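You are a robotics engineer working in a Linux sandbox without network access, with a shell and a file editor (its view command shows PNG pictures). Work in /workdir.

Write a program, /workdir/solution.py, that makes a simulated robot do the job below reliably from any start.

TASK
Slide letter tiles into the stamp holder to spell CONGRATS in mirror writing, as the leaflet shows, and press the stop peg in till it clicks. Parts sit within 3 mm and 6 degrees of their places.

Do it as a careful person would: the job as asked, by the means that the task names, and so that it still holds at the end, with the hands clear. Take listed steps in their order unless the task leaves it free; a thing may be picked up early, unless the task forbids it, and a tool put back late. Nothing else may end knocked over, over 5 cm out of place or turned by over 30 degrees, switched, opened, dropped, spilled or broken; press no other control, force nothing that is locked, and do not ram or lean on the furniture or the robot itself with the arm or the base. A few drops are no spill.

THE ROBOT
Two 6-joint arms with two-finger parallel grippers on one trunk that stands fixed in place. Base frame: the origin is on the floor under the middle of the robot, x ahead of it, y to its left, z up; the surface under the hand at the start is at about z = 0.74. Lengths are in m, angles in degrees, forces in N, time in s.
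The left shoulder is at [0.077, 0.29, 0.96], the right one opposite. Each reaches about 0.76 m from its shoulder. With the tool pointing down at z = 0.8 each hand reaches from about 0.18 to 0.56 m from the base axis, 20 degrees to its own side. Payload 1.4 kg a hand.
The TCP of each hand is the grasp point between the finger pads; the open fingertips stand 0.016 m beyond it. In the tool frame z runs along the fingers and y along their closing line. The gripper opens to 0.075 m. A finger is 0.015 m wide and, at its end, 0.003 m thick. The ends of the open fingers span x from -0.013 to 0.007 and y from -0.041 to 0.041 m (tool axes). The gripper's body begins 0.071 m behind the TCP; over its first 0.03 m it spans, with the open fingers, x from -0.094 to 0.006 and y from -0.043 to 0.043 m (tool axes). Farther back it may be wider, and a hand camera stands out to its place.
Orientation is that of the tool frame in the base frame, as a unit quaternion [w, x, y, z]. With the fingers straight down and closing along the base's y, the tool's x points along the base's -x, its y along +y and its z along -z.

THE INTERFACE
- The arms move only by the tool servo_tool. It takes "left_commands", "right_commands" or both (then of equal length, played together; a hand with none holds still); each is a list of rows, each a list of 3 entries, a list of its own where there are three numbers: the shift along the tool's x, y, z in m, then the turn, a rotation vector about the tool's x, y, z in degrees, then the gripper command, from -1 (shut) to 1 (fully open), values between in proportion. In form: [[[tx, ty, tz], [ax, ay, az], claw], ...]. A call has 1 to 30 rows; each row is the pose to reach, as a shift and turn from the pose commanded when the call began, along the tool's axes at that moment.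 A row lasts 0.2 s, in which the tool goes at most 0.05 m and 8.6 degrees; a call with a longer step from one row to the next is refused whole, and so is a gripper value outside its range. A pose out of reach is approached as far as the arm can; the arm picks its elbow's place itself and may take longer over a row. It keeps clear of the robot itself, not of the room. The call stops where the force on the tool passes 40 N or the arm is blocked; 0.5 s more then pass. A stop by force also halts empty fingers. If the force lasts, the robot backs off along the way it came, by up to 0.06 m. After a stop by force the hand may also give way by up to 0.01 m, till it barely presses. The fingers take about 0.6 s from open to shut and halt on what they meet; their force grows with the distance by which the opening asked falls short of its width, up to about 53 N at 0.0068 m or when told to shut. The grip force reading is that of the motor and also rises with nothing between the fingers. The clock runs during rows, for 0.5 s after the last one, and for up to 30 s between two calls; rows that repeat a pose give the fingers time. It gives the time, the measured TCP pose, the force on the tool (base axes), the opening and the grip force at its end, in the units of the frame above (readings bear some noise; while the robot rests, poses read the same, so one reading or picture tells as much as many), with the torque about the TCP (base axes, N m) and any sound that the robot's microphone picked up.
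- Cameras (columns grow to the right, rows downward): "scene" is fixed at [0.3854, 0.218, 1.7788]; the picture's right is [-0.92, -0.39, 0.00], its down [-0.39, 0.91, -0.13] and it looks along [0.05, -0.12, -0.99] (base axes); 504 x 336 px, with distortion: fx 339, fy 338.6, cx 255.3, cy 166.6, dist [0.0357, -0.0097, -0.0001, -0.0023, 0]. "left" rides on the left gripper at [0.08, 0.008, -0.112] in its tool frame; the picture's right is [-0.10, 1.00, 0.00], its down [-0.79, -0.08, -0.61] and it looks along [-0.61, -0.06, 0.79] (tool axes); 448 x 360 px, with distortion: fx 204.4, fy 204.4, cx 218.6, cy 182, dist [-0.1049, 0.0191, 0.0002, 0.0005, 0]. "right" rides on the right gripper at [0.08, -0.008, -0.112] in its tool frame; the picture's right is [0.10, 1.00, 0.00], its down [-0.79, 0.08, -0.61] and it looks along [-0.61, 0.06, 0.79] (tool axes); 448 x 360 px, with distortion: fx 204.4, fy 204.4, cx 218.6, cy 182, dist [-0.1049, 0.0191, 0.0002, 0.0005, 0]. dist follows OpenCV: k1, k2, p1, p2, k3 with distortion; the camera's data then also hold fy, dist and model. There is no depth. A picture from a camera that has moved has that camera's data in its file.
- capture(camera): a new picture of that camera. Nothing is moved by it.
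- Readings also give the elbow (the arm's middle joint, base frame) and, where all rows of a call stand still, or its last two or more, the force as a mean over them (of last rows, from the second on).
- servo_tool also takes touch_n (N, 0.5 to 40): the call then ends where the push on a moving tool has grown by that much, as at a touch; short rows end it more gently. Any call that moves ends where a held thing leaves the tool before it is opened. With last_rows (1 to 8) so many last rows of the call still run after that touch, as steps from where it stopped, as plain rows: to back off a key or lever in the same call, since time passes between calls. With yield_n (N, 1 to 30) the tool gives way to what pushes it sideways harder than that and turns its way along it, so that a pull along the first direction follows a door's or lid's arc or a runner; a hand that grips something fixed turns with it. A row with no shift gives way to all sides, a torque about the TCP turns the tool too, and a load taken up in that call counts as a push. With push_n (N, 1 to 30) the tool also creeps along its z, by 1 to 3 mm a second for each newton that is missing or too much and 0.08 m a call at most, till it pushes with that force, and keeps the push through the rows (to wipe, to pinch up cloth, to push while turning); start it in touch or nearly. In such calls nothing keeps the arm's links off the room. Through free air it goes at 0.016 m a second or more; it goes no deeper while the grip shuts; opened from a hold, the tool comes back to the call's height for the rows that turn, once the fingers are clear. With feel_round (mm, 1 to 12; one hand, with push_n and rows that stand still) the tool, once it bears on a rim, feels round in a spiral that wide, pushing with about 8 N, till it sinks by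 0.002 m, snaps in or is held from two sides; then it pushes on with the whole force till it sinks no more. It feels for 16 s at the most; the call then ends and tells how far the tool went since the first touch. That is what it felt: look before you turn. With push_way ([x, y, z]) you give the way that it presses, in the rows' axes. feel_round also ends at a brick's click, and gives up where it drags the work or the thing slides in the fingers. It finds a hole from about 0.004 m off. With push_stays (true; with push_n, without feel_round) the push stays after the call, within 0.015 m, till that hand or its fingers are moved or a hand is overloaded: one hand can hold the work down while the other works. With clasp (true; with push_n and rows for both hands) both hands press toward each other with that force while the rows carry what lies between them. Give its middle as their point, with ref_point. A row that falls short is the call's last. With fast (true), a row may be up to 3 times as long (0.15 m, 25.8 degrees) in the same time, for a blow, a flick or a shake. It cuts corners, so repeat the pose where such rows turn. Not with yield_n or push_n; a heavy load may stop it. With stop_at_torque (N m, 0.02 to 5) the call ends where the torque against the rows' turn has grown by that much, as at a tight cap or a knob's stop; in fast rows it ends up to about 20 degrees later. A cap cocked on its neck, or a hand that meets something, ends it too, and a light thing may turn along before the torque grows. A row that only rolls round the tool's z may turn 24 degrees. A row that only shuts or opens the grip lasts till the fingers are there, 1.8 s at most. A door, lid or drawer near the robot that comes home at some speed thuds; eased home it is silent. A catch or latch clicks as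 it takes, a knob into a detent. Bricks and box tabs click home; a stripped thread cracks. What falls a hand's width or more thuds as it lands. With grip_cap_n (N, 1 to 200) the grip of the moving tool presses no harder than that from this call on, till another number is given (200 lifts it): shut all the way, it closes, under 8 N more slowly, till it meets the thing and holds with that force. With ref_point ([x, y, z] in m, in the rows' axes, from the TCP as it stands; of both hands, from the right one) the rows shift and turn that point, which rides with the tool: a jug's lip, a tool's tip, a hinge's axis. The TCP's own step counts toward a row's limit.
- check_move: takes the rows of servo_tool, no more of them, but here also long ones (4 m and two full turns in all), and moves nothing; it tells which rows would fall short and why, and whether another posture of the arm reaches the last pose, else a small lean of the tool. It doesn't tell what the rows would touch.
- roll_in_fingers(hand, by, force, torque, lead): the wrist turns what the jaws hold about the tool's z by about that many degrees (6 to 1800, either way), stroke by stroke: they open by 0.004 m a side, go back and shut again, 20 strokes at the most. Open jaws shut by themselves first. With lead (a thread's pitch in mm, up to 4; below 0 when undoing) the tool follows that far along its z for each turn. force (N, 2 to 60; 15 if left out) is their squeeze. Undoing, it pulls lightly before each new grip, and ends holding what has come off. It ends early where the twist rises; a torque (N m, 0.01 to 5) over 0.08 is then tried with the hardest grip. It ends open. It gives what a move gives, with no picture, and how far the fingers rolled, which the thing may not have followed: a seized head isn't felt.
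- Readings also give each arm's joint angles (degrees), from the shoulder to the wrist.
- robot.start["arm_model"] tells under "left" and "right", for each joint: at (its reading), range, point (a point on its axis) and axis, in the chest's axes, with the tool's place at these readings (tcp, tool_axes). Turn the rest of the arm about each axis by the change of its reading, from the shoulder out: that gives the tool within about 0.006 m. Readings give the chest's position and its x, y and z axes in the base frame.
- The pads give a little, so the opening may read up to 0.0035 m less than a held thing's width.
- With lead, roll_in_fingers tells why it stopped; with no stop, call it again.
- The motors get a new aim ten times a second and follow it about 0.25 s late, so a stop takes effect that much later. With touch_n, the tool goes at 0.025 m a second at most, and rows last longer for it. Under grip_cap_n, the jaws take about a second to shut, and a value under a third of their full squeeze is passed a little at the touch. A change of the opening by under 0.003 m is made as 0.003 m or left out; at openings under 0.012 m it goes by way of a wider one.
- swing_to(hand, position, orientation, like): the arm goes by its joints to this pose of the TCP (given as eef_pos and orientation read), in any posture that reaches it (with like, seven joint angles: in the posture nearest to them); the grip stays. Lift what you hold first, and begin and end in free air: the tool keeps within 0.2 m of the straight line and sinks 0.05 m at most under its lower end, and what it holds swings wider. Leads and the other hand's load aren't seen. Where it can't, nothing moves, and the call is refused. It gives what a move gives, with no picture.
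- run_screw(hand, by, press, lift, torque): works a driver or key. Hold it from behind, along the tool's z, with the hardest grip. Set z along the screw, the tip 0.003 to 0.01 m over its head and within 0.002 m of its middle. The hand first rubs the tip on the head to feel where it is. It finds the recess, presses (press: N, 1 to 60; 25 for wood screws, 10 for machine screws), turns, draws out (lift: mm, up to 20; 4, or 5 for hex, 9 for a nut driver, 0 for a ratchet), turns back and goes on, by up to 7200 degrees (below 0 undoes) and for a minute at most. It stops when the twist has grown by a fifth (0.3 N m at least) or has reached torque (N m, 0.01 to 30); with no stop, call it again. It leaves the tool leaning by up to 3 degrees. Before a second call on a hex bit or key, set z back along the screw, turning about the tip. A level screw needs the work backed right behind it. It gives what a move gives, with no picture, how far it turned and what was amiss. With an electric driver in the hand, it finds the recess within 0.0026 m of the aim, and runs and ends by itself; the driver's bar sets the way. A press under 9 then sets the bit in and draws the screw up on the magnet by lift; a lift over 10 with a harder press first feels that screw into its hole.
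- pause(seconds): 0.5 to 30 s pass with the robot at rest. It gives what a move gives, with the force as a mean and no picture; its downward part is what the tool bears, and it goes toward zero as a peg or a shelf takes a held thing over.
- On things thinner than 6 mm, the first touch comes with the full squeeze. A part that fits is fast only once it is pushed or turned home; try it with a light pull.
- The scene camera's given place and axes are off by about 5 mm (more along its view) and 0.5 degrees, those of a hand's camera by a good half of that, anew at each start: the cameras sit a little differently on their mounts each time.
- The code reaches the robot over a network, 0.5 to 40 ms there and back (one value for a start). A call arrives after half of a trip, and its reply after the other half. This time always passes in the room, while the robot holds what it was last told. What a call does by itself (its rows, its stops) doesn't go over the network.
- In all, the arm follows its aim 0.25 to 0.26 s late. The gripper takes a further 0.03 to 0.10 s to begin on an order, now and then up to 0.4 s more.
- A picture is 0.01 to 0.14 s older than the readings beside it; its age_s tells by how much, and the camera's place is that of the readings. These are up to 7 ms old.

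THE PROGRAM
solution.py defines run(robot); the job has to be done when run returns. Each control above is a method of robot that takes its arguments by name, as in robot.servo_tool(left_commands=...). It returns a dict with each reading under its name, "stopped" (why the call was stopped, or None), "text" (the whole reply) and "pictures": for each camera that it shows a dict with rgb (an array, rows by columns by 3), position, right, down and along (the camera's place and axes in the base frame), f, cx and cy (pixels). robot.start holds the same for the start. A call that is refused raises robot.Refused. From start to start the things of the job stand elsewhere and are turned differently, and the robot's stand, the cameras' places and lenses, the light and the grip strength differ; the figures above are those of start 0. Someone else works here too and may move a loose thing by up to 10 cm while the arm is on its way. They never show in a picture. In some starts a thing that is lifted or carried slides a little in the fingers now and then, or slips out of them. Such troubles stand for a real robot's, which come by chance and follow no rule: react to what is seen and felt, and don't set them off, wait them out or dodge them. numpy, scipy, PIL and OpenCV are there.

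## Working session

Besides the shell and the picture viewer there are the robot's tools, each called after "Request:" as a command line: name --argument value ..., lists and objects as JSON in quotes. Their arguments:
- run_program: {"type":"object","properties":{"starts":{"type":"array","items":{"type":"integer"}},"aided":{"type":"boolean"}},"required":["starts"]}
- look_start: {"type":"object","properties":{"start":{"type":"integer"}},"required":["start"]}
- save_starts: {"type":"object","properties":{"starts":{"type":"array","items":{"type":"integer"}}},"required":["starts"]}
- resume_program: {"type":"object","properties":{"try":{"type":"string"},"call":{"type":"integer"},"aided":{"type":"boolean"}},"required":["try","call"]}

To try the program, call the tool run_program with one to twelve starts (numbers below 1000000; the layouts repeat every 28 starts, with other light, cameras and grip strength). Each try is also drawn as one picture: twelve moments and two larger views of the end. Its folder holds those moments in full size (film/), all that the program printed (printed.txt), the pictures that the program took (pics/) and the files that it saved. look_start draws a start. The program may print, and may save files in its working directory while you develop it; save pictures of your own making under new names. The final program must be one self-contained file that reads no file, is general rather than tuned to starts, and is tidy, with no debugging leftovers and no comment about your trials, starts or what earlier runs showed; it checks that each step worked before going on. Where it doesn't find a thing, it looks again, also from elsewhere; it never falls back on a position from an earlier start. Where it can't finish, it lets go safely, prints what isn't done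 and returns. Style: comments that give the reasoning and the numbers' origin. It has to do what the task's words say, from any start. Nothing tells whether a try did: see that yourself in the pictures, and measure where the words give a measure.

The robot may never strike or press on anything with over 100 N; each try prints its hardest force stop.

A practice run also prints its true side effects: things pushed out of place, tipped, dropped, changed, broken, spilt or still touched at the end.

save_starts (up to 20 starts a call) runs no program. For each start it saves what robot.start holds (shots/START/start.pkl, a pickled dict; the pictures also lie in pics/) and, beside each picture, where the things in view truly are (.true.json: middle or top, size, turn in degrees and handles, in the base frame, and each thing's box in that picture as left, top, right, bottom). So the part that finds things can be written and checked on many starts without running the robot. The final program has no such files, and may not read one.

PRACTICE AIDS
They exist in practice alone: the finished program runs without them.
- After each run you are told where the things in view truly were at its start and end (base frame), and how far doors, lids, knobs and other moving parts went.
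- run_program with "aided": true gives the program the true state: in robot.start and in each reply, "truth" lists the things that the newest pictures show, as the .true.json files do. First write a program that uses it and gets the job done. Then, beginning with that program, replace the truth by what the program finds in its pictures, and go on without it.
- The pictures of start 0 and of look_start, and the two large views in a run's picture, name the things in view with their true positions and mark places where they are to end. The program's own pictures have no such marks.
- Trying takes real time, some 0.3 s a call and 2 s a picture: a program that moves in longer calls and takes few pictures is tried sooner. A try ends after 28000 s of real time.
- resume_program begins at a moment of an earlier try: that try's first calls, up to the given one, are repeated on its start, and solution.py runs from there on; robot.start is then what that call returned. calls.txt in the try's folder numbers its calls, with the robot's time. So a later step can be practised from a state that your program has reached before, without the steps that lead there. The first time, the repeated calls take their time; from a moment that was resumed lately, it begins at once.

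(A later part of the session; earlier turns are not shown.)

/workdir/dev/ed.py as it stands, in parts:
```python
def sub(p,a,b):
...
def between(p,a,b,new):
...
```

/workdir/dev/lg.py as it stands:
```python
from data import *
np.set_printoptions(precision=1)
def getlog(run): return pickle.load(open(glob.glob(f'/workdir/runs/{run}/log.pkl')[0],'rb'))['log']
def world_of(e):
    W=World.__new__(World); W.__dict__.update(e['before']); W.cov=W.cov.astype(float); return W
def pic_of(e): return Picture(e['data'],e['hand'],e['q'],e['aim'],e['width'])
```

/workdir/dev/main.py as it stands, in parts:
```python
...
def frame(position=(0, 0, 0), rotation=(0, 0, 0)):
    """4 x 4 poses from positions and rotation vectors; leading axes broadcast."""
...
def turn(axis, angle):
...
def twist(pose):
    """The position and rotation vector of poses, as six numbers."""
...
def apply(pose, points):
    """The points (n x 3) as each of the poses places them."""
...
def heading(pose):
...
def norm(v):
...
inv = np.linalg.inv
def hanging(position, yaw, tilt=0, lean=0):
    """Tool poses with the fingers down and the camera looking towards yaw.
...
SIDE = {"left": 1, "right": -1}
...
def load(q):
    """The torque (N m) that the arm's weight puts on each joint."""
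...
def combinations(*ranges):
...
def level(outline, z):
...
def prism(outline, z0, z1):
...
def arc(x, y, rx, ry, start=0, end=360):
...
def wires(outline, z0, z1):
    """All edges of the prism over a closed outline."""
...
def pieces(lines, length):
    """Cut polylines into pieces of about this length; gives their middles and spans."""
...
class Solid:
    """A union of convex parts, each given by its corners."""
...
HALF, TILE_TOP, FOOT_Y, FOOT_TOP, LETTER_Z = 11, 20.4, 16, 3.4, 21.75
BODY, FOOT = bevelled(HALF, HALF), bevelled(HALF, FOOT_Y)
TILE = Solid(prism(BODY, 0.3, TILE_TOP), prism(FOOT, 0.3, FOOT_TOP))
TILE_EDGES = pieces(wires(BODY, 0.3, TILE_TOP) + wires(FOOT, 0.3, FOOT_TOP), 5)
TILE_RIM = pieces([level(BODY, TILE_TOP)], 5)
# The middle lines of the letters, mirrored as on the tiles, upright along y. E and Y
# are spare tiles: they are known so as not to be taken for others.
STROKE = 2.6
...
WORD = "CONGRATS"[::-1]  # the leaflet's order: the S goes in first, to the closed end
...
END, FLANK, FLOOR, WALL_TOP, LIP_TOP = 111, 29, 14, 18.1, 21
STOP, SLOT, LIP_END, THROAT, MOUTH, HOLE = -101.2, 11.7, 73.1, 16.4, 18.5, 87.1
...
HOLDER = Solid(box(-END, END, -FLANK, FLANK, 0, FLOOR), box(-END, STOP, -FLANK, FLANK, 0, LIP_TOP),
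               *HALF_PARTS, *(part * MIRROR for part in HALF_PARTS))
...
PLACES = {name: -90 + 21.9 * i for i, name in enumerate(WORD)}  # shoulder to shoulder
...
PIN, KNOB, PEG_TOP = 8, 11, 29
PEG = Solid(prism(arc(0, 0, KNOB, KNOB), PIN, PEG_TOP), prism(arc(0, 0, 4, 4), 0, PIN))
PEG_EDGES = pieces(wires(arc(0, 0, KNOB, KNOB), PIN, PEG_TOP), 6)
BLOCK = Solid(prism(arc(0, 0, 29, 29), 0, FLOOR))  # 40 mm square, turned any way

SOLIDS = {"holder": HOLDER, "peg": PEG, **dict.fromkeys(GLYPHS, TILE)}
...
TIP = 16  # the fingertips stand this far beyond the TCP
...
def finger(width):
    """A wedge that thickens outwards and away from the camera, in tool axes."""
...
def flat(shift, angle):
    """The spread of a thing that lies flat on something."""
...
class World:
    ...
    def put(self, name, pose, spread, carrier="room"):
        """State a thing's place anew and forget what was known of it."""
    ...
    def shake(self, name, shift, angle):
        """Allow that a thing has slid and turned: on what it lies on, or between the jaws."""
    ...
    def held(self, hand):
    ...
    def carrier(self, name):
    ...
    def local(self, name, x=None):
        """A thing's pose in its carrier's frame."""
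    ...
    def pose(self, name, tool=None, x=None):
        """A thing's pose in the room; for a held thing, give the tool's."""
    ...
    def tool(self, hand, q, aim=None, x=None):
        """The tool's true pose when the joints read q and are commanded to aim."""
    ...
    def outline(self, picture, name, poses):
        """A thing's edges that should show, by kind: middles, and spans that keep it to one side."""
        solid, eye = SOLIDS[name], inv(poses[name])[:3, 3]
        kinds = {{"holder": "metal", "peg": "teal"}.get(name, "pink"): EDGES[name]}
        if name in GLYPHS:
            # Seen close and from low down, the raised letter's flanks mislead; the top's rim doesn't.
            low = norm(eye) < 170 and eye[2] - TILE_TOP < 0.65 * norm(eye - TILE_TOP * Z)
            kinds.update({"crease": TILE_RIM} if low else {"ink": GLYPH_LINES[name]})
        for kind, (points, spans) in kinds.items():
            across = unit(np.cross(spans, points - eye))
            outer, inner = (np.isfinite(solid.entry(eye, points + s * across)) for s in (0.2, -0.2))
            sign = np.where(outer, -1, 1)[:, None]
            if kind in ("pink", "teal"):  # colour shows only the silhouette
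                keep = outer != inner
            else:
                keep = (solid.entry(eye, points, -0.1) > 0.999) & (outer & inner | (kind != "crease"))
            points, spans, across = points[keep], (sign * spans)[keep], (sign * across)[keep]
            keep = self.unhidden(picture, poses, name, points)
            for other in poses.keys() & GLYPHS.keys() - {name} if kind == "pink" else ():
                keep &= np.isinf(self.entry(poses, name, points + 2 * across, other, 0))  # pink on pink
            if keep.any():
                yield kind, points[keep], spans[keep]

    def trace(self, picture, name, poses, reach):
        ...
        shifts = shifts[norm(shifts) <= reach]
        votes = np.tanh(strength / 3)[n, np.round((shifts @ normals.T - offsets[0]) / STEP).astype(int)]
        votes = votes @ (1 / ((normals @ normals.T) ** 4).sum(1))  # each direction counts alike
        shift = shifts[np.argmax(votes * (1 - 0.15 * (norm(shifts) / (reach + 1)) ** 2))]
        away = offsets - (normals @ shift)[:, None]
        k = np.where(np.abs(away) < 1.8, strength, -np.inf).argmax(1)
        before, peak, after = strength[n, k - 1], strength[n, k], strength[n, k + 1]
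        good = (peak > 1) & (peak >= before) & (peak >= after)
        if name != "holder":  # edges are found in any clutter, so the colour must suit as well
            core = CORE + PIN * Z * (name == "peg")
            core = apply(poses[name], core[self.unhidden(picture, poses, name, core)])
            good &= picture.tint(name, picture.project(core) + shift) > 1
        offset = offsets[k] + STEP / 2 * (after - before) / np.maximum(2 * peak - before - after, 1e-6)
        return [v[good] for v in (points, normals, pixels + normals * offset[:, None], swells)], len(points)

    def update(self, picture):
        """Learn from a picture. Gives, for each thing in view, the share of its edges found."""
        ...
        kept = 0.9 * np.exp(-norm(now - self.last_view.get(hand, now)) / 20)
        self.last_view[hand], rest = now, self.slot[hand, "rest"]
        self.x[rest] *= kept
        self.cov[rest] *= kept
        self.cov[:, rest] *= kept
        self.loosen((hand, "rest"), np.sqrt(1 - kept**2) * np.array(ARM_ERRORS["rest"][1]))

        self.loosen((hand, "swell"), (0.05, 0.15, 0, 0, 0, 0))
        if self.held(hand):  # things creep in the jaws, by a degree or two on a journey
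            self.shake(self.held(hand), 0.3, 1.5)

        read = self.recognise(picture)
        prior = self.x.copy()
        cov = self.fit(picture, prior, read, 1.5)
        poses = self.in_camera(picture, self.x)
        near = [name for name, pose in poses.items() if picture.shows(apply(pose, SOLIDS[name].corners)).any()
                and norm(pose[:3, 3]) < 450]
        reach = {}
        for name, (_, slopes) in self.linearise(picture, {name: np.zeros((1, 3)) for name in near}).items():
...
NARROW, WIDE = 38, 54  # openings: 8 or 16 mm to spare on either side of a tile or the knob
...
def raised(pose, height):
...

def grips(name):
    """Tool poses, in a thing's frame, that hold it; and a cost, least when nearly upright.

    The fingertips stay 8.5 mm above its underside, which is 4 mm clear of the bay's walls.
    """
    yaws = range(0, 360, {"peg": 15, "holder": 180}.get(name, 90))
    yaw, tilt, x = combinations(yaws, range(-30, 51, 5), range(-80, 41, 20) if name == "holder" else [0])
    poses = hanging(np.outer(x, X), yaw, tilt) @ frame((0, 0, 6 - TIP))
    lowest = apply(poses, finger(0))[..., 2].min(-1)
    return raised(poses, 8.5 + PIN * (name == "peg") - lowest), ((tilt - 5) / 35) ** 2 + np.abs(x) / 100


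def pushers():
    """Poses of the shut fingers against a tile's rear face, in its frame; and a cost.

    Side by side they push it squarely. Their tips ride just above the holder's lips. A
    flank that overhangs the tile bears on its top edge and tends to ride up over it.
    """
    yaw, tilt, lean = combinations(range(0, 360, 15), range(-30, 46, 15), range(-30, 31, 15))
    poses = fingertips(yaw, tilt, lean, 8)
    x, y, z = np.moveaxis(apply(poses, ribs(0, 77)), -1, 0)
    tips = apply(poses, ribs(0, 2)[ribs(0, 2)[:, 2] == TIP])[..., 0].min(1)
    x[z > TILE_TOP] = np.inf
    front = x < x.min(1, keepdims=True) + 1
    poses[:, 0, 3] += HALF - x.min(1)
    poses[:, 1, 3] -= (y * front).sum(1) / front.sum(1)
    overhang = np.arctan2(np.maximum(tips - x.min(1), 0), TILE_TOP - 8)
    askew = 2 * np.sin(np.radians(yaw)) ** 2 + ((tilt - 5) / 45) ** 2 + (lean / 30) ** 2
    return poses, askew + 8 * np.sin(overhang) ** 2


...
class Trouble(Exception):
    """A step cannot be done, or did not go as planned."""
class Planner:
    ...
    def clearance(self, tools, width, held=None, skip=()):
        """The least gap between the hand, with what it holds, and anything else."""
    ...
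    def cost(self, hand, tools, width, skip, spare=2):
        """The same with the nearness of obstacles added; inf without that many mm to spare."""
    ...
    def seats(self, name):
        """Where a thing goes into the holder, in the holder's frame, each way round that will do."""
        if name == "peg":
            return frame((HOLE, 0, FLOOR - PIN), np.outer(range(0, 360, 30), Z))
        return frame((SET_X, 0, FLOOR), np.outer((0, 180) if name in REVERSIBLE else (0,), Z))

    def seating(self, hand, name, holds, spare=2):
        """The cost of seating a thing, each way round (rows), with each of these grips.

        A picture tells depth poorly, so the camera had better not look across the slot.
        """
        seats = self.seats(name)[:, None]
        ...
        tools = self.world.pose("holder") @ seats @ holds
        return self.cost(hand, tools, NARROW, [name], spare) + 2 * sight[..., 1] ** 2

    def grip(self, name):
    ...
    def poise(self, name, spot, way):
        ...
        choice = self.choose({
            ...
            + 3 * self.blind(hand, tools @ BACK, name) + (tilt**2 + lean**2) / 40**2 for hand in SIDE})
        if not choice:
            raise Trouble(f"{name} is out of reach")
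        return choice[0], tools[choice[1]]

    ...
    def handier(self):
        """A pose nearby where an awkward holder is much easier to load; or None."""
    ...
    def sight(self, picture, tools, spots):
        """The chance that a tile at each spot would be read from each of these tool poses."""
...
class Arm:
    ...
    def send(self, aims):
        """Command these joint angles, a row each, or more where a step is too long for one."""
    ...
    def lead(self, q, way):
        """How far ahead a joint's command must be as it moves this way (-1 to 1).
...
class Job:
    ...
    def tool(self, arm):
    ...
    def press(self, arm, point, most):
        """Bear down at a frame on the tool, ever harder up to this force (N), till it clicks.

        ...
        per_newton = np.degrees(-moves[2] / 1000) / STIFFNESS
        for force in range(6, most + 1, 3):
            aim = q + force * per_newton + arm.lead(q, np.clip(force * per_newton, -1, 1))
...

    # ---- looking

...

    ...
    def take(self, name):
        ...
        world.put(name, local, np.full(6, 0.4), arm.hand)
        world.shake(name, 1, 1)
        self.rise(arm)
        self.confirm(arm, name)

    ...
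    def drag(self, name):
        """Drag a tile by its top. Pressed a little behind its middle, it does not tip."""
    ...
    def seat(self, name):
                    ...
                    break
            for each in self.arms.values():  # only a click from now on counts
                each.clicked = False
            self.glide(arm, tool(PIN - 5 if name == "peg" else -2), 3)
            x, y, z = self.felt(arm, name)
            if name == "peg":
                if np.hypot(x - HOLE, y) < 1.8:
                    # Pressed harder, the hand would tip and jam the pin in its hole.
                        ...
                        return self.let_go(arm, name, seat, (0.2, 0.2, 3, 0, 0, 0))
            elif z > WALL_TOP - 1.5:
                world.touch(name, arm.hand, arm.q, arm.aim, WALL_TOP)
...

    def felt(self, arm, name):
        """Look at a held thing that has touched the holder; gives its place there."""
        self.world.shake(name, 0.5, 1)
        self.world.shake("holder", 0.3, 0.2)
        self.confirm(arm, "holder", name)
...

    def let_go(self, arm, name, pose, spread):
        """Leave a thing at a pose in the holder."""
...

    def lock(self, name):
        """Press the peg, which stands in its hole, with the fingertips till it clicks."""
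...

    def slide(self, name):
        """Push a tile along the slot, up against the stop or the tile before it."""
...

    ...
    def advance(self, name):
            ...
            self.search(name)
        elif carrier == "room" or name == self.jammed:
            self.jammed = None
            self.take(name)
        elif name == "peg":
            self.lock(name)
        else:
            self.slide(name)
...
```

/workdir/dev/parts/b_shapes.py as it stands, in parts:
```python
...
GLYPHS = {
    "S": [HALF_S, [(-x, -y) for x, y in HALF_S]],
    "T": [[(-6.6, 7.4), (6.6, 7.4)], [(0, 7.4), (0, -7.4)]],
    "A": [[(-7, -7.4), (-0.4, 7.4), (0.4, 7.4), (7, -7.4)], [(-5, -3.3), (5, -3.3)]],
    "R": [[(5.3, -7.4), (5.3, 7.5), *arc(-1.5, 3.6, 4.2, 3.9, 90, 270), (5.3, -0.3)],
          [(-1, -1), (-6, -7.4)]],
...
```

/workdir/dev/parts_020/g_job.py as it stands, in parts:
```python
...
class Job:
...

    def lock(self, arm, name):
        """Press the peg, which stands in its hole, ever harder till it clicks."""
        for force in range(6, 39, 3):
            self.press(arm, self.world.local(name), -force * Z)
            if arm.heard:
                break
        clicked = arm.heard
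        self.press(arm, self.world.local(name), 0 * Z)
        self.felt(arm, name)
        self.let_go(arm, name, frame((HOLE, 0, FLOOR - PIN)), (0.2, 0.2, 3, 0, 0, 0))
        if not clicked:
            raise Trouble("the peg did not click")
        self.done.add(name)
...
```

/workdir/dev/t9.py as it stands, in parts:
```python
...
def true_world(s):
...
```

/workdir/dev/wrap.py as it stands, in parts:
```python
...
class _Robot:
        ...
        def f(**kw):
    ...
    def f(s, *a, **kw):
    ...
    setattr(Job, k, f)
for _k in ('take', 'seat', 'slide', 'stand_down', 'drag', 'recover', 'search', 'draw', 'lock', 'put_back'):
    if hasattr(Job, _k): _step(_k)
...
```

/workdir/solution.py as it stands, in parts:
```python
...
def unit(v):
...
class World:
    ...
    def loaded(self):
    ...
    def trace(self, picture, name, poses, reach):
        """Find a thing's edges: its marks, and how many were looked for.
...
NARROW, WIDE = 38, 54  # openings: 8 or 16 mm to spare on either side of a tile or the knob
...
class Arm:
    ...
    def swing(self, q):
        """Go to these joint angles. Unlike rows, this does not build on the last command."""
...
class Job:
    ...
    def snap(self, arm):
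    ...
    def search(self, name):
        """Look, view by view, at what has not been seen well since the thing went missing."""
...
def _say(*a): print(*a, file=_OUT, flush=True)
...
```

```bash
cd /workdir/dev; cp -r parts parts_022; cat ed.py | head -30; cat > t35.py <<'E'
from lg import *
# sequential replay of the held peg: in-hand drift, shares and crease residual
RUNS='018_start16 018_start2 019_start9 019_start1 019_start22 021_start1 022_start7 022_start8 022_start12 022_start18 022_start21 022_start22'.split()
def seq(run):
    L=[e for e in getlog(run) if e['kind']=='snap']
    i=next(i for i,e in enumerate(L) if e['name']=='peg' and e['where']=='take')
    out=[]
    for e in L[i:i+9]:
        if world_of(e).carrier('peg')!=e['hand']: break
        out.append(e)
    return out
import os
if not os.path.exists('pegseq.pkl'): pickle.dump({r:seq(r) for r in RUNS},open('pegseq.pkl','wb'))
S=pickle.load(open('pegseq.pkl','rb'))
if __name__=='__main__':
  for run,L in S.items():
    W=world_of(L[0]); W.x=W.x.copy(); L0=W.local('peg'); a=[];s=[];d=[]
    for e in L:
        sh=W.update(pic_of(e)); a.append(twist(inv(L0)@W.local('peg'))[4]); s.append(sh.get('peg',-1))
        P=inv(W.pose('holder'))@W.pose('peg',W.tool(e['hand'],e['q'],e['aim']))
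        d.append(np.degrees(np.arccos(P[2,2]))-e['T']['peg'][2])
    print(run.ljust(12),'angle',np.array(a),'est-true tilt',np.round(d).astype(int),'share',(np.array(s)*100).astype(int))
E
python t35.py
```

```text
def sub(p,a,b):
    s=open(p).read(); assert a in s,(p,a); open(p,'w').write(s.replace(a,b,1))
def between(p,a,b,new):
    s=open(p).read(); i=s.index(a); j=s.index(b,i) if b else len(s); open(p,'w').write(s[:i]+new+s[j:])
A,B,C,D,E,F,G=('/workdir/dev/parts/%s.py'%n for n in 'a_geom b_shapes c_picture d_world e_plan f_arm g_job'.split())Traceback (most recent call last):
  File "/workdir/dev/t35.py", line 17, in <module>
    W=world_of(L[0]); W.x=W.x.copy(); L0=W.local('peg'); a=[];s=[];d=[]
               ~^^^
IndexError: list index out of range
```

```bash
cd /workdir/dev; rm -f pegseq.pkl; python - <<'E'
from ed import *
sub('t35.py',"if e['name']=='peg' and e['where']=='take')","if e['name']=='peg' and world_of(e).carrier('peg')==e['hand'])")
E
python t35.py
python - <<'E'
from ed import *
sub(B,"PEG_EDGES = pieces(wires(arc(0, 0, KNOB, KNOB), PIN, PEG_TOP), 6)\n","PEG_EDGES = pieces(wires(arc(0, 0, KNOB, KNOB), PIN, PEG_TOP), 6)\nPEG_RIM = pieces([level(arc(0, 0, KNOB, KNOB), PEG_TOP)], 6)\n")
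sub(D,"""        for kind, (points, spans) in kinds.items():""","""        elif name == "peg":  # its outline alone hardly tells how it leans
            kinds["crease"] = PEG_RIM
        for kind, (points, spans) in kinds.items():""")
E
echo; python t35.py
```

```text
018_start16  angle [-0.4 -0.1 -0.4 -1.  -1.5 -1. ] est-true tilt [ 1  0 -1 -1  0  0] share [ 95 100 100  95 100 100]
018_start2   angle [0.  0.4 0.9 1.3 1.6 2.  2.2] est-true tilt [0 1 0 0 0 0 0] share [100 100 100 100 100 100 100]
019_start9   angle [0.4 0.6 1.7 2.6 3.2 3.4] est-true tilt [ 0 -1  0  1 -1 -1] share [ 95  95 100  95  90  95]
019_start1   angle [0.7 2.1 2.9 3.5 3.5] est-true tilt [ 0  1 -1 -1  1] share [92 91 78 86 91]
019_start22  angle [-0.6 -1.5 -2.6 -4.1 -4.1 -4.7 -5.8 -7.3 -7.6] est-true tilt [ 1 -1  0  0  0  1 -1 -1 -2] share [100  95  91  80  87 100  89 100 100]
021_start1   angle [0.2 1.6 2.4 3.5 4.3 4.6] est-true tilt [ 0  1 -1 -2 -2 -1] share [86 87 91 87 95 92]
022_start7   angle [-0.8 -1.9 -2.3 -3.4 -4.7 -5.6 -6.4 -5.4 -5. ] est-true tilt [-1  0  0 -3  0 -3 -2 -6 -6] share [100  94  94  92  93  75  75  95  95]
022_start8   angle [-0.3 -0.5 -0.5  0.1 -0.2  0.2] est-true tilt [ 0 -1 -1  1  1  0] share [100 100 100  92  96  96]
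022_start12  angle [1.1 1.7 4.  5.1 5.3 6.6 7.6 7.8 8.4] est-true tilt [ 0  0  0 -3 -3 -3 -2 -8 -8] share [77 88 81 89 82 82 78 74 59]
022_start18  angle [ 0.2  0.2 -0.1  1.3  1.1  1.1] est-true tilt [ 0 -1  0 -1 -1 -1] share [90 85 90 95 95 90]
022_start21  angle [0.1 0.  0.2 0.4 0.5 0.3] est-true tilt [-1  0  0 -1 -2 -2] share [100 100 100  91  91 100]
022_start22  angle [ -0.7  -1.6  -2.2  -3.5  -4.7  -5.3  -6.6  -8.3 -10.1] est-true tilt [ 0  0  0 -1 -2 -3 -4 -2 -8] share [100  90  95  81  84  73  80  73  94]

018_start16  angle [-1.1 -1.7 -2.2 -3.2 -2.7 -1.8] est-true tilt [2 0 1 2 1 1] share [85 87 83 87 87 76]
018_start2   angle [ 0.1 -0.2 -0.3 -0.3  0.2 -0.1  1.4] est-true tilt [ 0  0  0  0 -1  0 -1] share [83 83 83 83 86 82 89]
019_start9   angle [0.  0.3 1.4 1.6 2.3 6.9] est-true tilt [ 0 -1  0  0 -2  3] share [78 75 79 79 72 89]
019_start1   angle [1.  4.7 6.3 7.  7.1] est-true tilt [1 3 2 3 5] share [86 93 93 90 96]
019_start22  angle [2.7 3.6 3.8 3.6 4.1 4.4 4.5 4.7 4.5] est-true tilt [3 4 4 4 4 4 5 5 5] share [ 93  96  96  74  90  93 100  85  96]
021_start1   angle [1.3 5.6 6.9 7.2 7.4 7.3] est-true tilt [1 5 3 2 1 1] share [80 86 87 91 93 87]
022_start7   angle [-0.9 -1.7 -1.5 -1.2  2.7  3.4  3.9  4.8  5.5] est-true tilt [-1  0 -1 -1  3  4  4  2  3] share [80 73 80 66 90 69 75 80 88]
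022_start8   angle [-0.5 -0.8 -0.9 -0.4 -0.5 -0.4] est-true tilt [ 0 -1 -1  1  1  1] share [84 83 83 78 75 81]
022_start12  angle [3.2 4.3 5.5 5.8 5.8 6.5 7.1 7.  7. ] est-true tilt [ 2  2  2 -2 -2 -3 -3 -7 -7] share [90 88 91 88 82 85 79 76 64]
022_start18  angle [0.9 4.1 5.5 6.7 6.8 7. ] est-true tilt [1 3 5 5 5 5] share [74 85 85 96 85 82]
022_start21  angle [-0.2  0.3  0.5  0.8  1.6  2.5] est-true tilt [ 0  0  1 -1 -1  0] share [83 83 80 76 77 83]
022_start22  angle [2.4 3.5 3.9 3.8 3.9 3.8 3.3 3.3 3.1] est-true tilt [2 4 4 4 4 4 4 4 3] share [100  93  86  78  76  76  77  72  81]
```

```bash
cd /workdir/dev; cp parts_022/b_shapes.py parts_022/d_world.py parts/; cat > t36.py <<'E'
from lg import *
import glob
for path in sorted(glob.glob('/workdir/runs/01[89]_*')+glob.glob('/workdir/runs/02[12]_*')):
    run=path.split('/')[-1]
    try: L=[e for e in getlog(run) if e['kind']=='snap']
    except Exception: continue
    out=[]
    for i,e in enumerate(L[:-4]):
        if e['where']=='take' and e['name'] in GLYPHS and L[i+1]['where']=='seat' and L[i+2]['where']=='seat' and L[i+3]['where']=='seat':
            n=e['name']
            if world_of(e).carrier(n)!=e['hand']: continue
            L0=world_of(e).local(n); f=L[i+2]; W=world_of(L[i+3])
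            if W.carrier(n)!=e['hand']: continue
            tool=W.tool(f['hand'],f['q'],f['aim']); tl=lambda P: np.degrees(np.arccos(P[2,2]))
            d=twist(inv(L0)@W.local(n))
            out.append('%s %.0f/%.0f/%d'%(n,tl(tool@L0),tl(tool@W.local(n)),f['T'][n][2])+('*%.0fmm'%norm(d[:3]) if norm(d[:3])>2.5 else ''))
    print(run.ljust(12),'; '.join(out))
E
python t36.py
```

```text
018_start1   S 1/0/1; T 0/0/0; R 0/0/0
018_start12  S 1/1/3; R 1/1/1; G 1/1/0; N 1/1/1; O 1/1/1; C 1/1/1
018_start16  S 3/0/3; T 1/1/1; A 1/1/0; R 0/1/0; G 1/0/1; N 0/0/1; O 2/1/2; C 0/0/0
018_start2   T 1/1/1; A 1/1/1; R 2/0/2; G 2/0/2; N 2/0/2; O 0/0/0; C 1/0/1
018_start22  
018_start9   S 0/0/0; T 1/1/1; A 2/1/2; R 1/1/1; G 1/1/1
019_start1   S 1/0/1; T 0/1/0; A 0/1/0; R 0/1/0; G 2/0/2; N 1/1/1; O 0/1/1; C 2/1/2
019_start12  S 1/1/1; T 2/1/2; A 1/1/1; R 1/0/1; G 2/0/2
019_start18  S 1/0/1; T 1/1/1; A 2/0/2; R 2/1/2
019_start22  S 1/1/1; T 1/0/2; A 1/0/2; R 2/0/2; G 1/0/2; N 1/0/1; O 1/1/1; C 1/1/1
019_start7   S 0/1/1; T 1/1/1; A 1/1/1; R 2/0/2; G 2/1/2; N 1/0/1; O 1/1/1; C 2/0/2
019_start9   S 1/0/1; T 1/1/1; A 0/1/1; R 1/0/1; G 2/1/2; N 1/1/1; O 2/1/2; C 1/0/1
021_start1   S 2/1/2; T 2/0/1; A 0/1/0; R 0/0/1; G 2/0/2; N 0/2/0; O 1/2/1; C 1/0/1
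021_start12  S 0/0/0; T 2/1/2
021_start18  S 0/1/0; T 1/1/1; A 1/1/1; R 2/1/2
021_start7   S 0/0/0; S 1/0/1; S 1/0/1; T 1/1/1; A 1/1/1; R 1/1/1; G 1/1/2; N 1/1/2; O 0/1/1; C 1/0/1
022_start12  S 0/0/1; T 2/0/2; A 1/0/1; R 1/1/0; G 1/0/1; N 1/0/1; O 0/1/1; C 0/0/0
022_start18  S 0/1/0; T 1/0/1; A 1/1/1; R 2/1/3; G 1/0/1; N 1/0/1; O 0/1/0; C 1/1/1
022_start21  S 2/2/2; T 1/1/1; A 1/0/1; R 1/0/1; G 1/0/1; N 0/0/0; O 1/1/0; C 4/1/4
022_start22  S 1/1/1; T 1/0/1; A 1/1/2; R 2/0/2; G 2/0/2; N 1/0/1; O 1/0/1; C 1/1/1
022_start7   S 0/1/1; T 0/1/1; A 0/0/0; R 0/1/1; G 1/1/1; N 2/2/3; O 1/1/2; C 2/0/2
022_start8   S 1/1/2; T 0/1/0; A 2/0/2; R 1/2/2; G 1/1/2; N 0/1/0; O 1/1/1; C 3/0/3
```

```bash
cd /workdir/dev; cat t31.py; cat mk.sh build.py
```

```text
from t9 import *
np.set_printoptions(precision=0)
import multiprocessing as mp
def angles(t):
    z=t[:3,2]; return 'tilt%.0f'%np.degrees(np.arccos(-z[2]))
def one(s):
    W,T,P=true_world(s); out=[]; t0=time.time()
    h0=P.hardship(T['holder']); d=P.handier(); out.append('H%.1f'%h0)
    if d is not None: out.append(f'DRAW {(d-T["holder"])[:2,3]} H{P.hardship(d):.1f} {time.time()-t0:.0f}s'); P.vacated.extend(apply(T['holder'],HOLDER.corners)); W.put('holder',d,flat(1,1))
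    H=W.pose('holder')
    for i,n in enumerate([*WORD,'peg']):
        if n not in T: continue
        g=P.grip(n)
        if not g:
            try:
                way=P.way_in(n); h,t=P.poise(n,T[n][:3,3]+LETTER_Z*Z-4*unit(way),way); o=f'{n} drag {h[0]} {way[:2]} {angles(t)} blind{P.blind(h,np.array([t,t@BACK]),n).any()}'; P.overlook(h,W.joints(h,t),n)
                W.put(n,frame(way)@T[n],flat(1,1)); o+=' ok' if P.grip(n) else ' AGAIN'
            except Trouble as e: o=str(e)+'!!!'
            out.append(o)
        elif np.isinf(P.seating(g[0],n,g[1][None])).all(): out.append(n+' via')
        P.vacated.append(T[n][:3,3])
        if n!='peg':
            W.put(n,frame((SET_X,0,FLOOR)),flat(1,1),'holder')
            if i in (0,7):
                h,pu=P.push(n); k=np.argmin(np.abs(PUSHERS[0]-pu).sum((1,2))); y,t,l=combinations(range(0, 360, 15), range(-30, 46, 15), range(-30, 31, 15))[:,k]
            W.put(n,frame((PLACES[n],0,FLOOR)),flat(1,1),'holder')
            if i in (0,7):
                q=W.joints(h,raised(W.pose(n)@pu,35)); spot=W.pose(n)[:3,3]+PINCH; t1=time.time(); tl=P.overlook(h,q,n); ray=(tl@W.lens(h))[:3,3]-spot
                0 if PUSHERS[1][k]<1.2 else out.append(f'{n} push {h[0]} {y:.0f},{t:.0f},{l:.0f} c{PUSHERS[1][k]:.1f} look el{np.degrees(np.arcsin(unit(ray)[2])):.0f} d{norm(ray):.0f} dq{norm(W.joints(h,tl)-q):.0f}')
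        else:
            W.put(n,frame((HOLE,0,6)),flat(1,1),'holder')
            try: h,t=P.poise(n,W.pose(n)[:3,3]+PEG_TOP*Z,0*Z); out.append('lock '+h[0]+angles(t))
            except Trouble as e: out.append(str(e)+'!!!')
    if d is not None: out.append('back '+str([bool(P.haul(frame(k*unit((d-T['holder'])[:3,3]))@T['holder'])) for k in (0,15,30)]))
    return f'{s} '+' | '.join(out)
with mp.Pool(4) as p:
    for o in p.map(one,[int(a) for a in sys.argv[1:]] or range(28)): print(o)
#!/bin/sh
cd /workdir; python dev/build.py; cat dev/main.py dev/wrap.py > solution.py; python -c "import ast;ast.parse(open('solution.py').read())" && python -c "import solution" 
import glob
open('/workdir/dev/main.py','w').write(''.join(open(f).read() for f in sorted(glob.glob('/workdir/dev/parts/[a-z]_*.py'))).rstrip()+'\n')
```

```bash
cd /workdir/dev; python - <<'E'
from ed import *
sub(B,"""TILE = Solid(prism(BODY, 0.3, TILE_TOP), prism(FOOT, 0.3, FOOT_TOP))
TILE_EDGES = pieces(wires(BODY, 0.3, TILE_TOP) + wires(FOOT, 0.3, FOOT_TOP), 5)
TILE_RIM = pieces([level(BODY, TILE_TOP)], 5)
""","""TILE_EDGES = pieces(wires(BODY, 0.3, TILE_TOP) + wires(FOOT, 0.3, FOOT_TOP), 5)
TILE_RIM = pieces([level(BODY, TILE_TOP)], 5)
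TILE = Solid(np.vstack([prism(BODY, 0.3, TILE_TOP), TILE_RIM[0]]), prism(FOOT, 0.3, FOOT_TOP))
""")
sub(E,"""    poses = hanging(np.outer(x, X), yaw, tilt) @ frame((0, 0, 6 - TIP))
""","""    poses = hanging(np.outer(x, X), yaw, tilt) @ frame((2 * (name == "peg"), 0, 6 - TIP))
""")
sub(E,"np.outer(range(0, 360, 30), Z))","np.outer(range(0, 360, 15), Z))")
sub(E,"""        return self.cost(hand, tools, NARROW, [name], spare) + 2 * sight[..., 1] ** 2
""","""        shut, opened = (self.cost(hand, tools, width, [name], spare) for width in (2 * HALF, NARROW))
        return np.maximum(shut, opened) + 2 * sight[..., 1] ** 2
""")
between('t31.py',"        else:\n            W.put(n,frame((HOLE","    if d is not None: out.append('back","""        elif g:
            c=P.seating(g[0],n,g[1][None])[:,0]; t=P.seats(n)[c.argmin()]@g[1]
            out.append('peg %s %s yaw %.0f tilt %.0f cost %.1f gap %.1f %.0fs'%(g[0][0],'',heading(t@turn(Y,180)),np.degrees(np.arcsin((t@turn(Y,180))[2,0])),c.min(),P.clearance((H@t)[None],22,skip=['peg','holder'])[0],time.time()-t0))
""")
E
time python t31.py | cut -c1-200
```

```text
0 H0.4 | S via | T via | R via | O via | peg l  yaw -0 tilt 25 cost 1.8 gap 2.3 11s
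1 H1.2 | peg r  yaw 180 tilt 0 cost 1.7 gap 2.3 18s
2 H0.4 | G via | peg r  yaw 180 tilt 10 cost 1.1 gap 4.8 17s
3 H1.6 | S push l 345,15,-30 c1.4 look el56 d177 dq23 | peg r  yaw 0 tilt 15 cost 1.5 gap 3.3 10s
4 H0.7 | T via | peg r  yaw 180 tilt 10 cost 1.1 gap 4.8 16s
5 H0.7 | peg l  yaw 0 tilt 0 cost 1.6 gap 4.8 15s
6 H0.9 | S drag l [-32. -90.] tilt41 blindFalse ok | R via | peg l  yaw 180 tilt 15 cost 1.0 gap 5.8 16s
7 Hinf | DRAW [-61.  35.] H5.1 5s | S push l 0,45,15 c4.6 look el78 d181 dq91 | R via | C push l 0,45,15 c4.6 look el60 d181 dq67 | peg drag r [39. 87.] tilt10 blindFalse AGAIN | back [True, True, Tru
8 H1.2 | G drag r [65. 69.] tilt30 blindTrue ok | peg l  yaw 180 tilt 0 cost 1.8 gap 2.3 21s
9 H0.7 | A via | peg r  yaw 180 tilt 10 cost 1.0 gap 4.8 20s
10 H0.3 | S via | G via | peg r  yaw -0 tilt 0 cost 1.2 gap 4.8 14s
11 H0.9 | S drag l [-93. -17.] tilt50 blindFalse ok | peg l  yaw -0 tilt 10 cost 1.5 gap 3.8 14s
12 H3.7 | S push l 135,0,15 c2.4 look el77 d181 dq24 | A via | peg drag r [69. 66.] tilt30 blindTrue ok
13 H0.9 | T via | A via | R via | C via | peg r  yaw -0 tilt 0 cost 1.2 gap 4.8 14s
14 H0.4 | peg l  yaw -0 tilt -5 cost 1.3 gap 4.3 21s
15 H0.6 | G via | O drag l [-80. -51.] tilt40 blindFalse ok | peg r  yaw 180 tilt 10 cost 1.1 gap 4.8 21s
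16 H0.8 | S drag l [-79. -52.] tilt50 blindFalse ok | G via | peg r  yaw 180 tilt 10 cost 1.1 gap 4.8 16s
17 H0.8 | peg r  yaw -180 tilt 10 cost 1.0 gap 4.8 15s
18 H0.5 | R via | G drag r [25. -1.] tilt44 blindTrue AGAIN | C via | peg l  yaw -0 tilt -10 cost 1.4 gap 3.9 21s
19 H0.5 | peg r  yaw 180 tilt 0 cost 1.8 gap 2.3 14s
20 H0.6 | S drag l [-94. -15.] tilt40 blindFalse ok | peg l  yaw 180 tilt 10 cost 1.2 gap 4.8 17s
21 H1.1 | R drag l [-88. -35.] tilt53 blindFalse ok | C drag l [-82. -48.] tilt40 blindFalse ok | peg r  yaw 180 tilt 10 cost 1.1 gap 4.8 20s
22 H8.6 | DRAW [-68. -18.] H1.8 7s | S via | A via | R via | N via | peg l  yaw -0 tilt 0 cost 1.7 gap 3.0 16s | back [True, True, True]
23 H0.5 | A via | peg r  yaw 180 tilt 15 cost 1.1 gap 5.8 17s
24 H0.7 | peg r  yaw 180 tilt 10 cost 1.1 gap 4.8 18s
25 H0.5 | peg r  yaw 180 tilt 10 cost 1.0 gap 4.8 8s
26 H0.6 | peg r  yaw 180 tilt 10 cost 1.0 gap 4.8 11s
27 H0.7 | peg r  yaw 180 tilt 15 cost 1.1 gap 5.8 9s
real	2m4.574s
user	3m22.279s
sys	0m31.887s
```

```bash
cd /workdir/dev; cat > t37.py <<'E'
from t9 import *
np.set_printoptions(precision=1)
for s in (7,12,22):
    W,T,P=true_world(s); print(s,'holder',twist(T['holder'])[[0,1,5]],'peg',T['peg'][:3,3],'bay',(T['holder']@frame((HOLE,0,0)))[:2,3])
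    d=P.handier()
    if d is not None: P.vacated.extend(apply(T['holder'],HOLDER.corners)); W.put('holder',d,flat(1,1)); print('draw',(d-T['holder'])[:2,3])
    for n in WORD: P.vacated.append(T[n][:3,3]); W.put(n,frame((PLACES[n],0,FLOOR)),flat(1,1),'holder')
    tilts=np.arange(-45,56,5)
    for up,dx in ((0,0),(0,2),(4,2),(7,2)):
      for hand in SIDE:
        yaw,tilt=combinations(range(0,360,15),tilts)
        poses=hanging((0,0,0),yaw,tilt)@frame((dx,0,6-TIP)); holds=raised(poses,16.5+up-apply(poses,finger(0))[...,2].min(-1))
        take=P.cost(hand,T['peg']@holds,NARROW,['peg']).reshape(24,-1).min(0)
        seat=P.seating(hand,'peg',holds[:len(tilts)]); 
        print('  up',up,'dx',dx,hand,'take',tilts[np.isfinite(take)][[0,-1]] if np.isfinite(take).any() else None,'seat',[(int(t),int(seat[:,i].argmin()*15),round(seat[:,i].min(),1)) for i,t in enumerate(tilts) if np.isfinite(seat[:,i].min())][:9])
E
python t37.py | sed 's/np.float64//g' | cut -c1-230
```

```text
7 holder [627.  96. -31.] peg [ 278. -275.    6.] bay [701.7  51.1]
draw [-60.6  35. ]
  up 0 dx 0 left take [30 55] seat [(35, 0, (2.0))]
  up 0 dx 0 right take [-45  50] seat []
  up 0 dx 2 left take [30 55] seat []
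  up 0 dx 2 right take [-45  50] seat []
  up 4 dx 2 left take [30 55] seat [(35, 0, (1.6)), (40, 0, (1.5)), (45, 0, (1.7))]
  up 4 dx 2 right take [-45  50] seat []
  up 7 dx 2 left take [30 55] seat [(30, 15, (3.8)), (35, 0, (1.2)), (40, 0, (1.0)), (45, 0, (1.0)), (50, 0, (1.4))]
  up 7 dx 2 right take [-45  50] seat []
12 holder [ 328.   13. -148.] peg [ 188. -203.    6.] bay [254.1 -33.2]
  up 0 dx 0 left take [-30  50] seat [(10, 180, (3.1)), (25, 0, (3.4)), (30, 0, (2.6)), (35, 0, (2.5))]
  up 0 dx 0 right take [-45   5] seat [(10, 180, (3.4))]
  up 0 dx 2 left take [-30  45] seat [(0, 180, (2.1)), (5, 180, (2.0)), (10, 180, (2.7)), (25, 0, (3.7))]
  up 0 dx 2 right take [-45   0] seat [(0, 180, (2.1)), (5, 180, (2.1)), (10, 180, (3.0))]
  up 4 dx 2 left take [-30  45] seat [(-15, 180, (1.9)), (-10, 180, (1.6)), (-5, 180, (1.4)), (0, 180, (1.2)), (5, 180, (1.3)), (10, 180, (1.8)), (25, 0, (3.0)), (30, 0, (2.3)), (35, 0, (2.2))]
  up 4 dx 2 right take [-45   0] seat [(-15, 180, (2.1)), (-10, 180, (1.6)), (-5, 180, (1.3)), (0, 180, (1.3)), (5, 180, (1.4)), (10, 180, (2.0))]
  up 7 dx 2 left take [-30  45] seat [(-25, 180, (1.7)), (-20, 180, (1.3)), (-15, 180, (1.1)), (-10, 180, (1.0)), (-5, 180, (0.9)), (0, 180, (0.9)), (5, 180, (1.0)), (10, 180, (1.4)), (15, 180, (2.6))]
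  up 7 dx 2 right take [-45   0] seat [(-25, 180, (2.7)), (-20, 180, (1.9)), (-15, 180, (1.4)), (-10, 180, (1.0)), (-5, 180, (0.9)), (0, 180, (0.9)), (5, 180, (1.0)), (10, 180, (1.6))]
22 holder [516. 223.  46.] peg [ 247. -175.    6.] bay [576.5 285.7]
draw [-67.6 -18.1]
  up 0 dx 0 left take [-45  55] seat [(0, 15, (1.9)), (5, 0, (1.2)), (10, 0, (1.1)), (15, 0, (1.1)), (20, 0, (1.1)), (25, 0, (1.2)), (30, 0, (1.5)), (35, 0, (1.9))]
  up 0 dx 0 right take [-45  40] seat []
  up 0 dx 2 left take [-45  55] seat [(0, 0, (1.7)), (5, 0, (1.2)), (10, 0, (1.3)), (15, 0, (1.4)), (20, 0, (1.6)), (25, 0, (1.8))]
  up 0 dx 2 right take [-45  40] seat []
  up 4 dx 2 left take [-45  55] seat [(0, 0, (1.7)), (5, 0, (1.1)), (10, 0, (1.1)), (15, 0, (1.1)), (20, 0, (1.1)), (25, 0, (1.2)), (30, 0, (1.3)), (35, 0, (1.5)), (40, 0, (1.8))]
  up 4 dx 2 right take [-45  40] seat []
  up 7 dx 2 left take [-45  55] seat [(-15, 195, (3.0)), (-10, 195, (3.0)), (-5, 195, (3.1)), (0, 0, (1.8)), (5, 0, (1.1)), (10, 0, (1.0)), (15, 0, (0.9)), (20, 0, (0.9)), (25, 0, (0.9))]
  up 7 dx 2 right take [-45  45] seat []
```

```bash
cd /workdir/dev; python - <<'E'
from ed import *
between(E,"def grips(name):","def pushers():",'''def grips(name):
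    """Tool poses, in a thing's frame, that hold it; and a cost, least when nearly upright.

    The fingertips stay 8.5 mm above its underside, which is 4 mm clear of the bay's walls.
    """
    yaws, xs, heights = {"peg": (range(0, 360, 15), [0], (PIN + 8.5, PIN + 12.5)),
                         "holder": ((0, 180), range(-80, 41, 20), [8.5])}.get(
                             name, (range(0, 360, 90), [0], [8.5]))
    yaw, tilt, x, height = combinations(yaws, range(-30, 51, 5), xs, heights)
    # The knob ends next to a tile, so the wedge of each finger is centred on it.
    shift = np.clip(2 - tilt / 10, -1, 2) * (name == "peg")
    poses = hanging(np.outer(x, X), yaw, tilt) @ frame(np.outer(shift, X) + (6 - TIP) * Z)
    lowest = apply(poses, finger(0))[..., 2].min(-1)
    cost = ((tilt - 5) / 35) ** 2 + np.abs(x) / 100 + (height - heights[0]) / 8
    return raised(poses, height - lowest), cost


''')
sub(D,"""        if self.held(hand):  # things creep in the jaws, by a degree or two on a journey
            self.shake(self.held(hand), 0.3, 1.5)
""","""        if self.held(hand):  # it may slide; but a picture tells its turn less well than the grip does
            self.shake(self.held(hand), 0.3, 0.3)
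""")
sub(D,"""        if name != "holder":  # edges are found in any clutter, so the colour must suit as well
""","""        # Edges are found in any clutter, so the colour must suit as well. But of the
        # held peg, little more than its top may show, and the hand's shadow blackens that.
        if name != "holder" and (name != "peg" or self.carrier(name) not in SIDE):
""")
between(G,"    def lock(self, name):","    def slide(self, name):",'''    def lock(self, arm, name):
        """Press the held peg, whose pin is at its hole, till it clicks; tells whether it did.

        The first press is light, since a pin that has missed only stands on the floor.
        """
        for most in (15, 36):
            self.press(arm, self.world.local(name), most)
            if arm.clicked or self.felt(arm, name)[2] > FLOOR - 2:
                break
        return arm.clicked

''')
between(G,"""                if np.hypot(x - HOLE, y) < 1.8:""","""            elif z > WALL_TOP - 1.5:""",'''                if np.hypot(x - HOLE, y) < 2.5 and self.lock(arm, name):
                    return self.let_go(arm, name, seat, (0.2, 0.2, 1, 0, 0, 0))
''')
sub(G,"""            for each in self.arms.values():  # only a click from now on counts
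                each.clicked = False
""","""            arm.clicked = False  # only a click from now on counts
""")
sub(G,"""        elif carrier == "room" or name == self.jammed:
            self.jammed = None
            self.take(name)
        elif name == "peg":
            self.lock(name)
""","""        elif carrier == "holder" and name == "peg" and any(arm.clicked for arm in self.arms.values()):
            self.done.add(name)
        elif carrier == "room" or name in ("peg", self.jammed):
            self.jammed = None
            self.take(name)
""")
sub(G,"""        if not choice:
            return self.drag(name)
""","""        if not choice and name == "peg":
            raise Trouble("no grip can bring the peg to its hole")
        if not choice:
            return self.drag(name)
""")
between(G,"""        for force in range(6, most + 1, 3):""","""    # ---- looking""",'''        with contextlib.suppress(Trouble):  # the robot calls it blocked at some 30 N
            for force in range(6, most + 1, 3):
                aim = q + force * per_newton + arm.lead(q, np.clip(force * per_newton, -1, 1))
                arm.send([*np.linspace(arm.aim, aim, 4)[1:], aim])
                if arm.clicked:
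                    break
        arm.send([*np.linspace(arm.aim, arm.q, 6)[1:], arm.q])

''')
sub(G,"self.world.shake(name, 0.5, 1)\n","self.world.shake(name, 0.5, 0.5)\n")
sub(G,"world.shake(name, 1, 1)\n","world.shake(name, 1, 0.5)\n")
sub('wrap.py',"'draw', 'lock', 'put_back'","'draw', 'lock', 'put_back'")
E
python t35.py; time python t31.py 0 1 3 7 8 12 18 22| cut -c1-260
```

```text
018_start16  angle [-0.2 -0.1 -0.2 -0.3 -0.5 -0.4] est-true tilt [ 1  0  0 -1 -1  1] share [ 95 100 100  95 100 100]
018_start2   angle [0.  0.1 0.2 0.3 0.4 0.5 0.6] est-true tilt [ 0  0 -1 -1 -1  0  0] share [100 100 100 100 100 100 100]
019_start9   angle [0.2 0.3 0.5 0.7 0.8 1. ] est-true tilt [ 0 -1 -1 -1 -1 -1] share [ 95  95 100  90  95  95]
019_start1   angle [0.3 0.7 1.3 1.7 2. ] est-true tilt [ 0  0 -1 -2  0] share [92 91 82 86 91]
019_start22  angle [-0.3 -0.6 -0.9 -1.3 -1.4 -1.6 -1.9 -2.3 -2.6] est-true tilt [ 1  0  0 -1 -1 -2 -2 -2 -2] share [ 95  95  95  80  87  95  94  95 100]
021_start1   angle [0.1 0.5 0.8 1.1 1.5 1.6] est-true tilt [ 0  1 -1 -2 -1 -2] share [82 86 91 87 95 91]
022_start7   angle [-0.4 -0.8 -1.  -1.3 -1.6 -1.8 -2.2 -2.3 -2.3] est-true tilt [-1 -1 -1 -1 -1 -2 -2 -5 -5] share [100  94  94  92  93  80  81  94  89]
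022_start8   angle [-0.1 -0.2 -0.2 -0.1 -0.1 -0.1] est-true tilt [ 0 -1 -1  1  0  0] share [100 100 100  92  96  96]
022_start12  angle [0.4 0.6 0.7 0.9 1.  1.2 1.5 1.6 1.6] est-true tilt [-1  0 -1 -1 -1 -1 -2 -1 -1] share [80 93 82 89 89 84 69 69 48]
022_start18  angle [0.1 0.2 0.1 0.3 0.4 0.4] est-true tilt [ 0 -1  0  0  0  0] share [95 85 90 95 95 90]
022_start21  angle [0.  0.  0.  0.1 0.2 0.1] est-true tilt [-1  0  0  0 -2 -1] share [100 100 100  91  91 100]
022_start22  angle [-0.3 -0.6 -0.8 -1.1 -1.4 -1.6 -1.9 -2.2 -2.5] est-true tilt [-1  0  0 -1 -1 -2 -2 -2 -3] share [95 90 95 81 73 68 80 66 88]
0 H0.4 | S via | T via | R via | O via | peg l  yaw -0 tilt 25 cost 0.8 gap 6.0 20s
1 H1.2 | peg r  yaw 180 tilt -5 cost 1.2 gap 3.9 32s
3 H1.6 | S push l 345,15,-30 c1.4 look el56 d177 dq23 | peg r  yaw 0 tilt 20 cost 0.8 gap 6.0 19s
7 Hinf | DRAW [-61.  35.] H5.1 5s | S push l 0,45,15 c4.6 look el78 d181 dq91 | R via | C push l 0,45,15 c4.6 look el60 d181 dq67 | peg l  yaw -0 tilt 40 cost 1.0 gap 4.7 12s | back [True, True, True]
8 H1.2 | G drag r [65. 69.] tilt30 blindTrue ok | peg l  yaw 180 tilt 0 cost 1.1 gap 4.6 36s
12 H3.7 | S push l 135,0,15 c2.4 look el77 d181 dq24 | A via | peg l  yaw -0 tilt 45 cost 2.7 gap 4.0 24s
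18 H0.5 | R via | G drag r [25. -1.] tilt44 blindTrue AGAIN | C via | peg l  yaw -0 tilt -10 cost 1.4 gap 3.9 32s
22 H8.6 | DRAW [-68. -18.] H1.8 9s | S via | A via | R via | N via | peg l  yaw 0 tilt 10 cost 1.1 gap 4.8 20s | back [True, True, True]
real	0m53.017s
user	1m26.970s
sys	0m16.130s
```

```bash
cd /workdir/dev; python - <<'E'
from ed import *
sub(D,"self.shake(self.held(hand), 0.3, 0.3)","self.shake(self.held(hand), 0.3, 0.15)")
E
cat > resume.py <<'E'
# usage: resume.py run:name[:step] ...  -> appends saved beliefs to solution.py, prints the calls to resume from
from lg import *
import re,base64,zlib,os,subprocess
S={}
for a in sys.argv[1:]:
    run,name,*step=a.split(':'); step=step[0] if step else 'take'
    f=f'/workdir/dev/st_{run}_{name}_{step}.pkl'
    if not os.path.exists(f):
        tr=open(f'/workdir/runs/{run}/trace.txt').read()
        call=int(step) if step.isdigit() else int(re.search(rf"== {step} \['{name}'\] at call (\d+)",tr)[1])
        log=getlog(run); L=[e for e in log if e['kind']=='snap']
        i=max(i for i,e in enumerate(L) if e['n']<=call); last=L[i]; assert last['n']==call,(last['n'],call)
        w=re.findall(r"wall \S+ \[\s*(\S+)\s+(\S+)\s+\S+\s*\] (\S+)",tr[:tr.index(f'at call {call}')])[-1]
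        T0={}
        for e in L: T0={**e['T'],**T0}
        W=world_of(L[i+1]); b=dict(L[i+1]['before']); b['cov']=b['cov'].astype(float)
        h0=T0['holder']; home=frame((*h0[0][:2],0),h0[1]*Z)
        st=dict(call=call,time=[e for e in log if e['kind']!='snap' and e['n']<call][-1]['reply']['time'],world=b,hand=last['hand'],aim=last['aim'],width=last['width'],
            wall=(unit(np.array([float(w[0]),float(w[1]),0])),float(w[2])),vacated=[T0[n][0] for n in W.loaded() if n in T0]+list(apply(home,HOLDER.corners)),
            done=[n for n in WORD[:WORD.index(name)]] if name in WORD else list(WORD)+['peg']*(name=='holder'),home=home,T=T0)
        pickle.dump(st,open(f,'wb'))
    st=pickle.load(open(f,'rb')); S[a]=st; print(a,'call',st['call'],'time',st['time'])
subprocess.run(['sh','/workdir/dev/mk.sh'])
open('/workdir/solution.py','a').write(f'''
import base64 as _b, zlib as _z
_S = _pk.loads(_z.decompress(_b.b64decode({base64.b64encode(zlib.compress(pickle.dumps(S)))!r})))
_init = Job.__init__
def _init2(s, robot):
    _init(s, robot); t = robot.start['time']
    k = min(_S, key=lambda k: abs(_S[k]['time'] - t)); st = _S[k]; _say('resumed', k, t, st['time'])
    s.world.__dict__.update(st['world']); s.plan.wall = st['wall']; s.plan.vacated = list(st['vacated']); s.done = set(st['done']); s.home = st['home']
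    s.holder_lost = False; robot.n = st['call']
    for h, a in s.arms.items():
        a.opening = float(min((0, NARROW, WIDE, 75), key=lambda w: abs(w - a.width))) if not s.world.held(h) else 0
        if h == st['hand']: a.aim = st['aim']
        else: a.swing(np.array([10.0 * SIDE[h], -15, 85, 80, 0, 0])); a.parked = True
        s.snap(a)
Job.__init__ = _init2
_fin = Job.finish
Job.finish = lambda s, name: name in s.done or _fin(s, name)
''')
E
python - <<'E'
from ed import *
sub('resume.py',"    _init(s, robot); t =","    robot.start = dict(robot.start, pictures={{h: robot.r.capture(camera=h)['pictures'][h] for h in SIDE}})\n    _init(s, robot); t =")
E
python resume.py 022_start8:peg 022_start12:peg 022_start18:peg 022_start22:peg 022_start7:peg; rm -f /workdir/trace.txt; ls -la /workdir/solution.py; head -3 ../runs/022_start8/calls.txt; sed -n '525,530p' ../runs/022_start8/calls.txt | cut -c1-100
```

```text
022_start8:peg call 528 time 926.2
022_start12:peg call 498 time 816.0
022_start18:peg call 794 time 1372.3
022_start22:peg call 786 time 1332.2
022_start7:peg call 774 time 1236.4
-rw-r--r-- 1 agent agent 464009 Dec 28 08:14 /workdir/solution.py
1 2.7 s servo_tool
2 3.5 s swing_to
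3 6.2 s servo_tool
525 924.9 s pause
526 924.9 s capture
527 926.2 s pause
528 926.2 s capture
529 934.6 s servo_tool
530 936.3 s servo_tool
```

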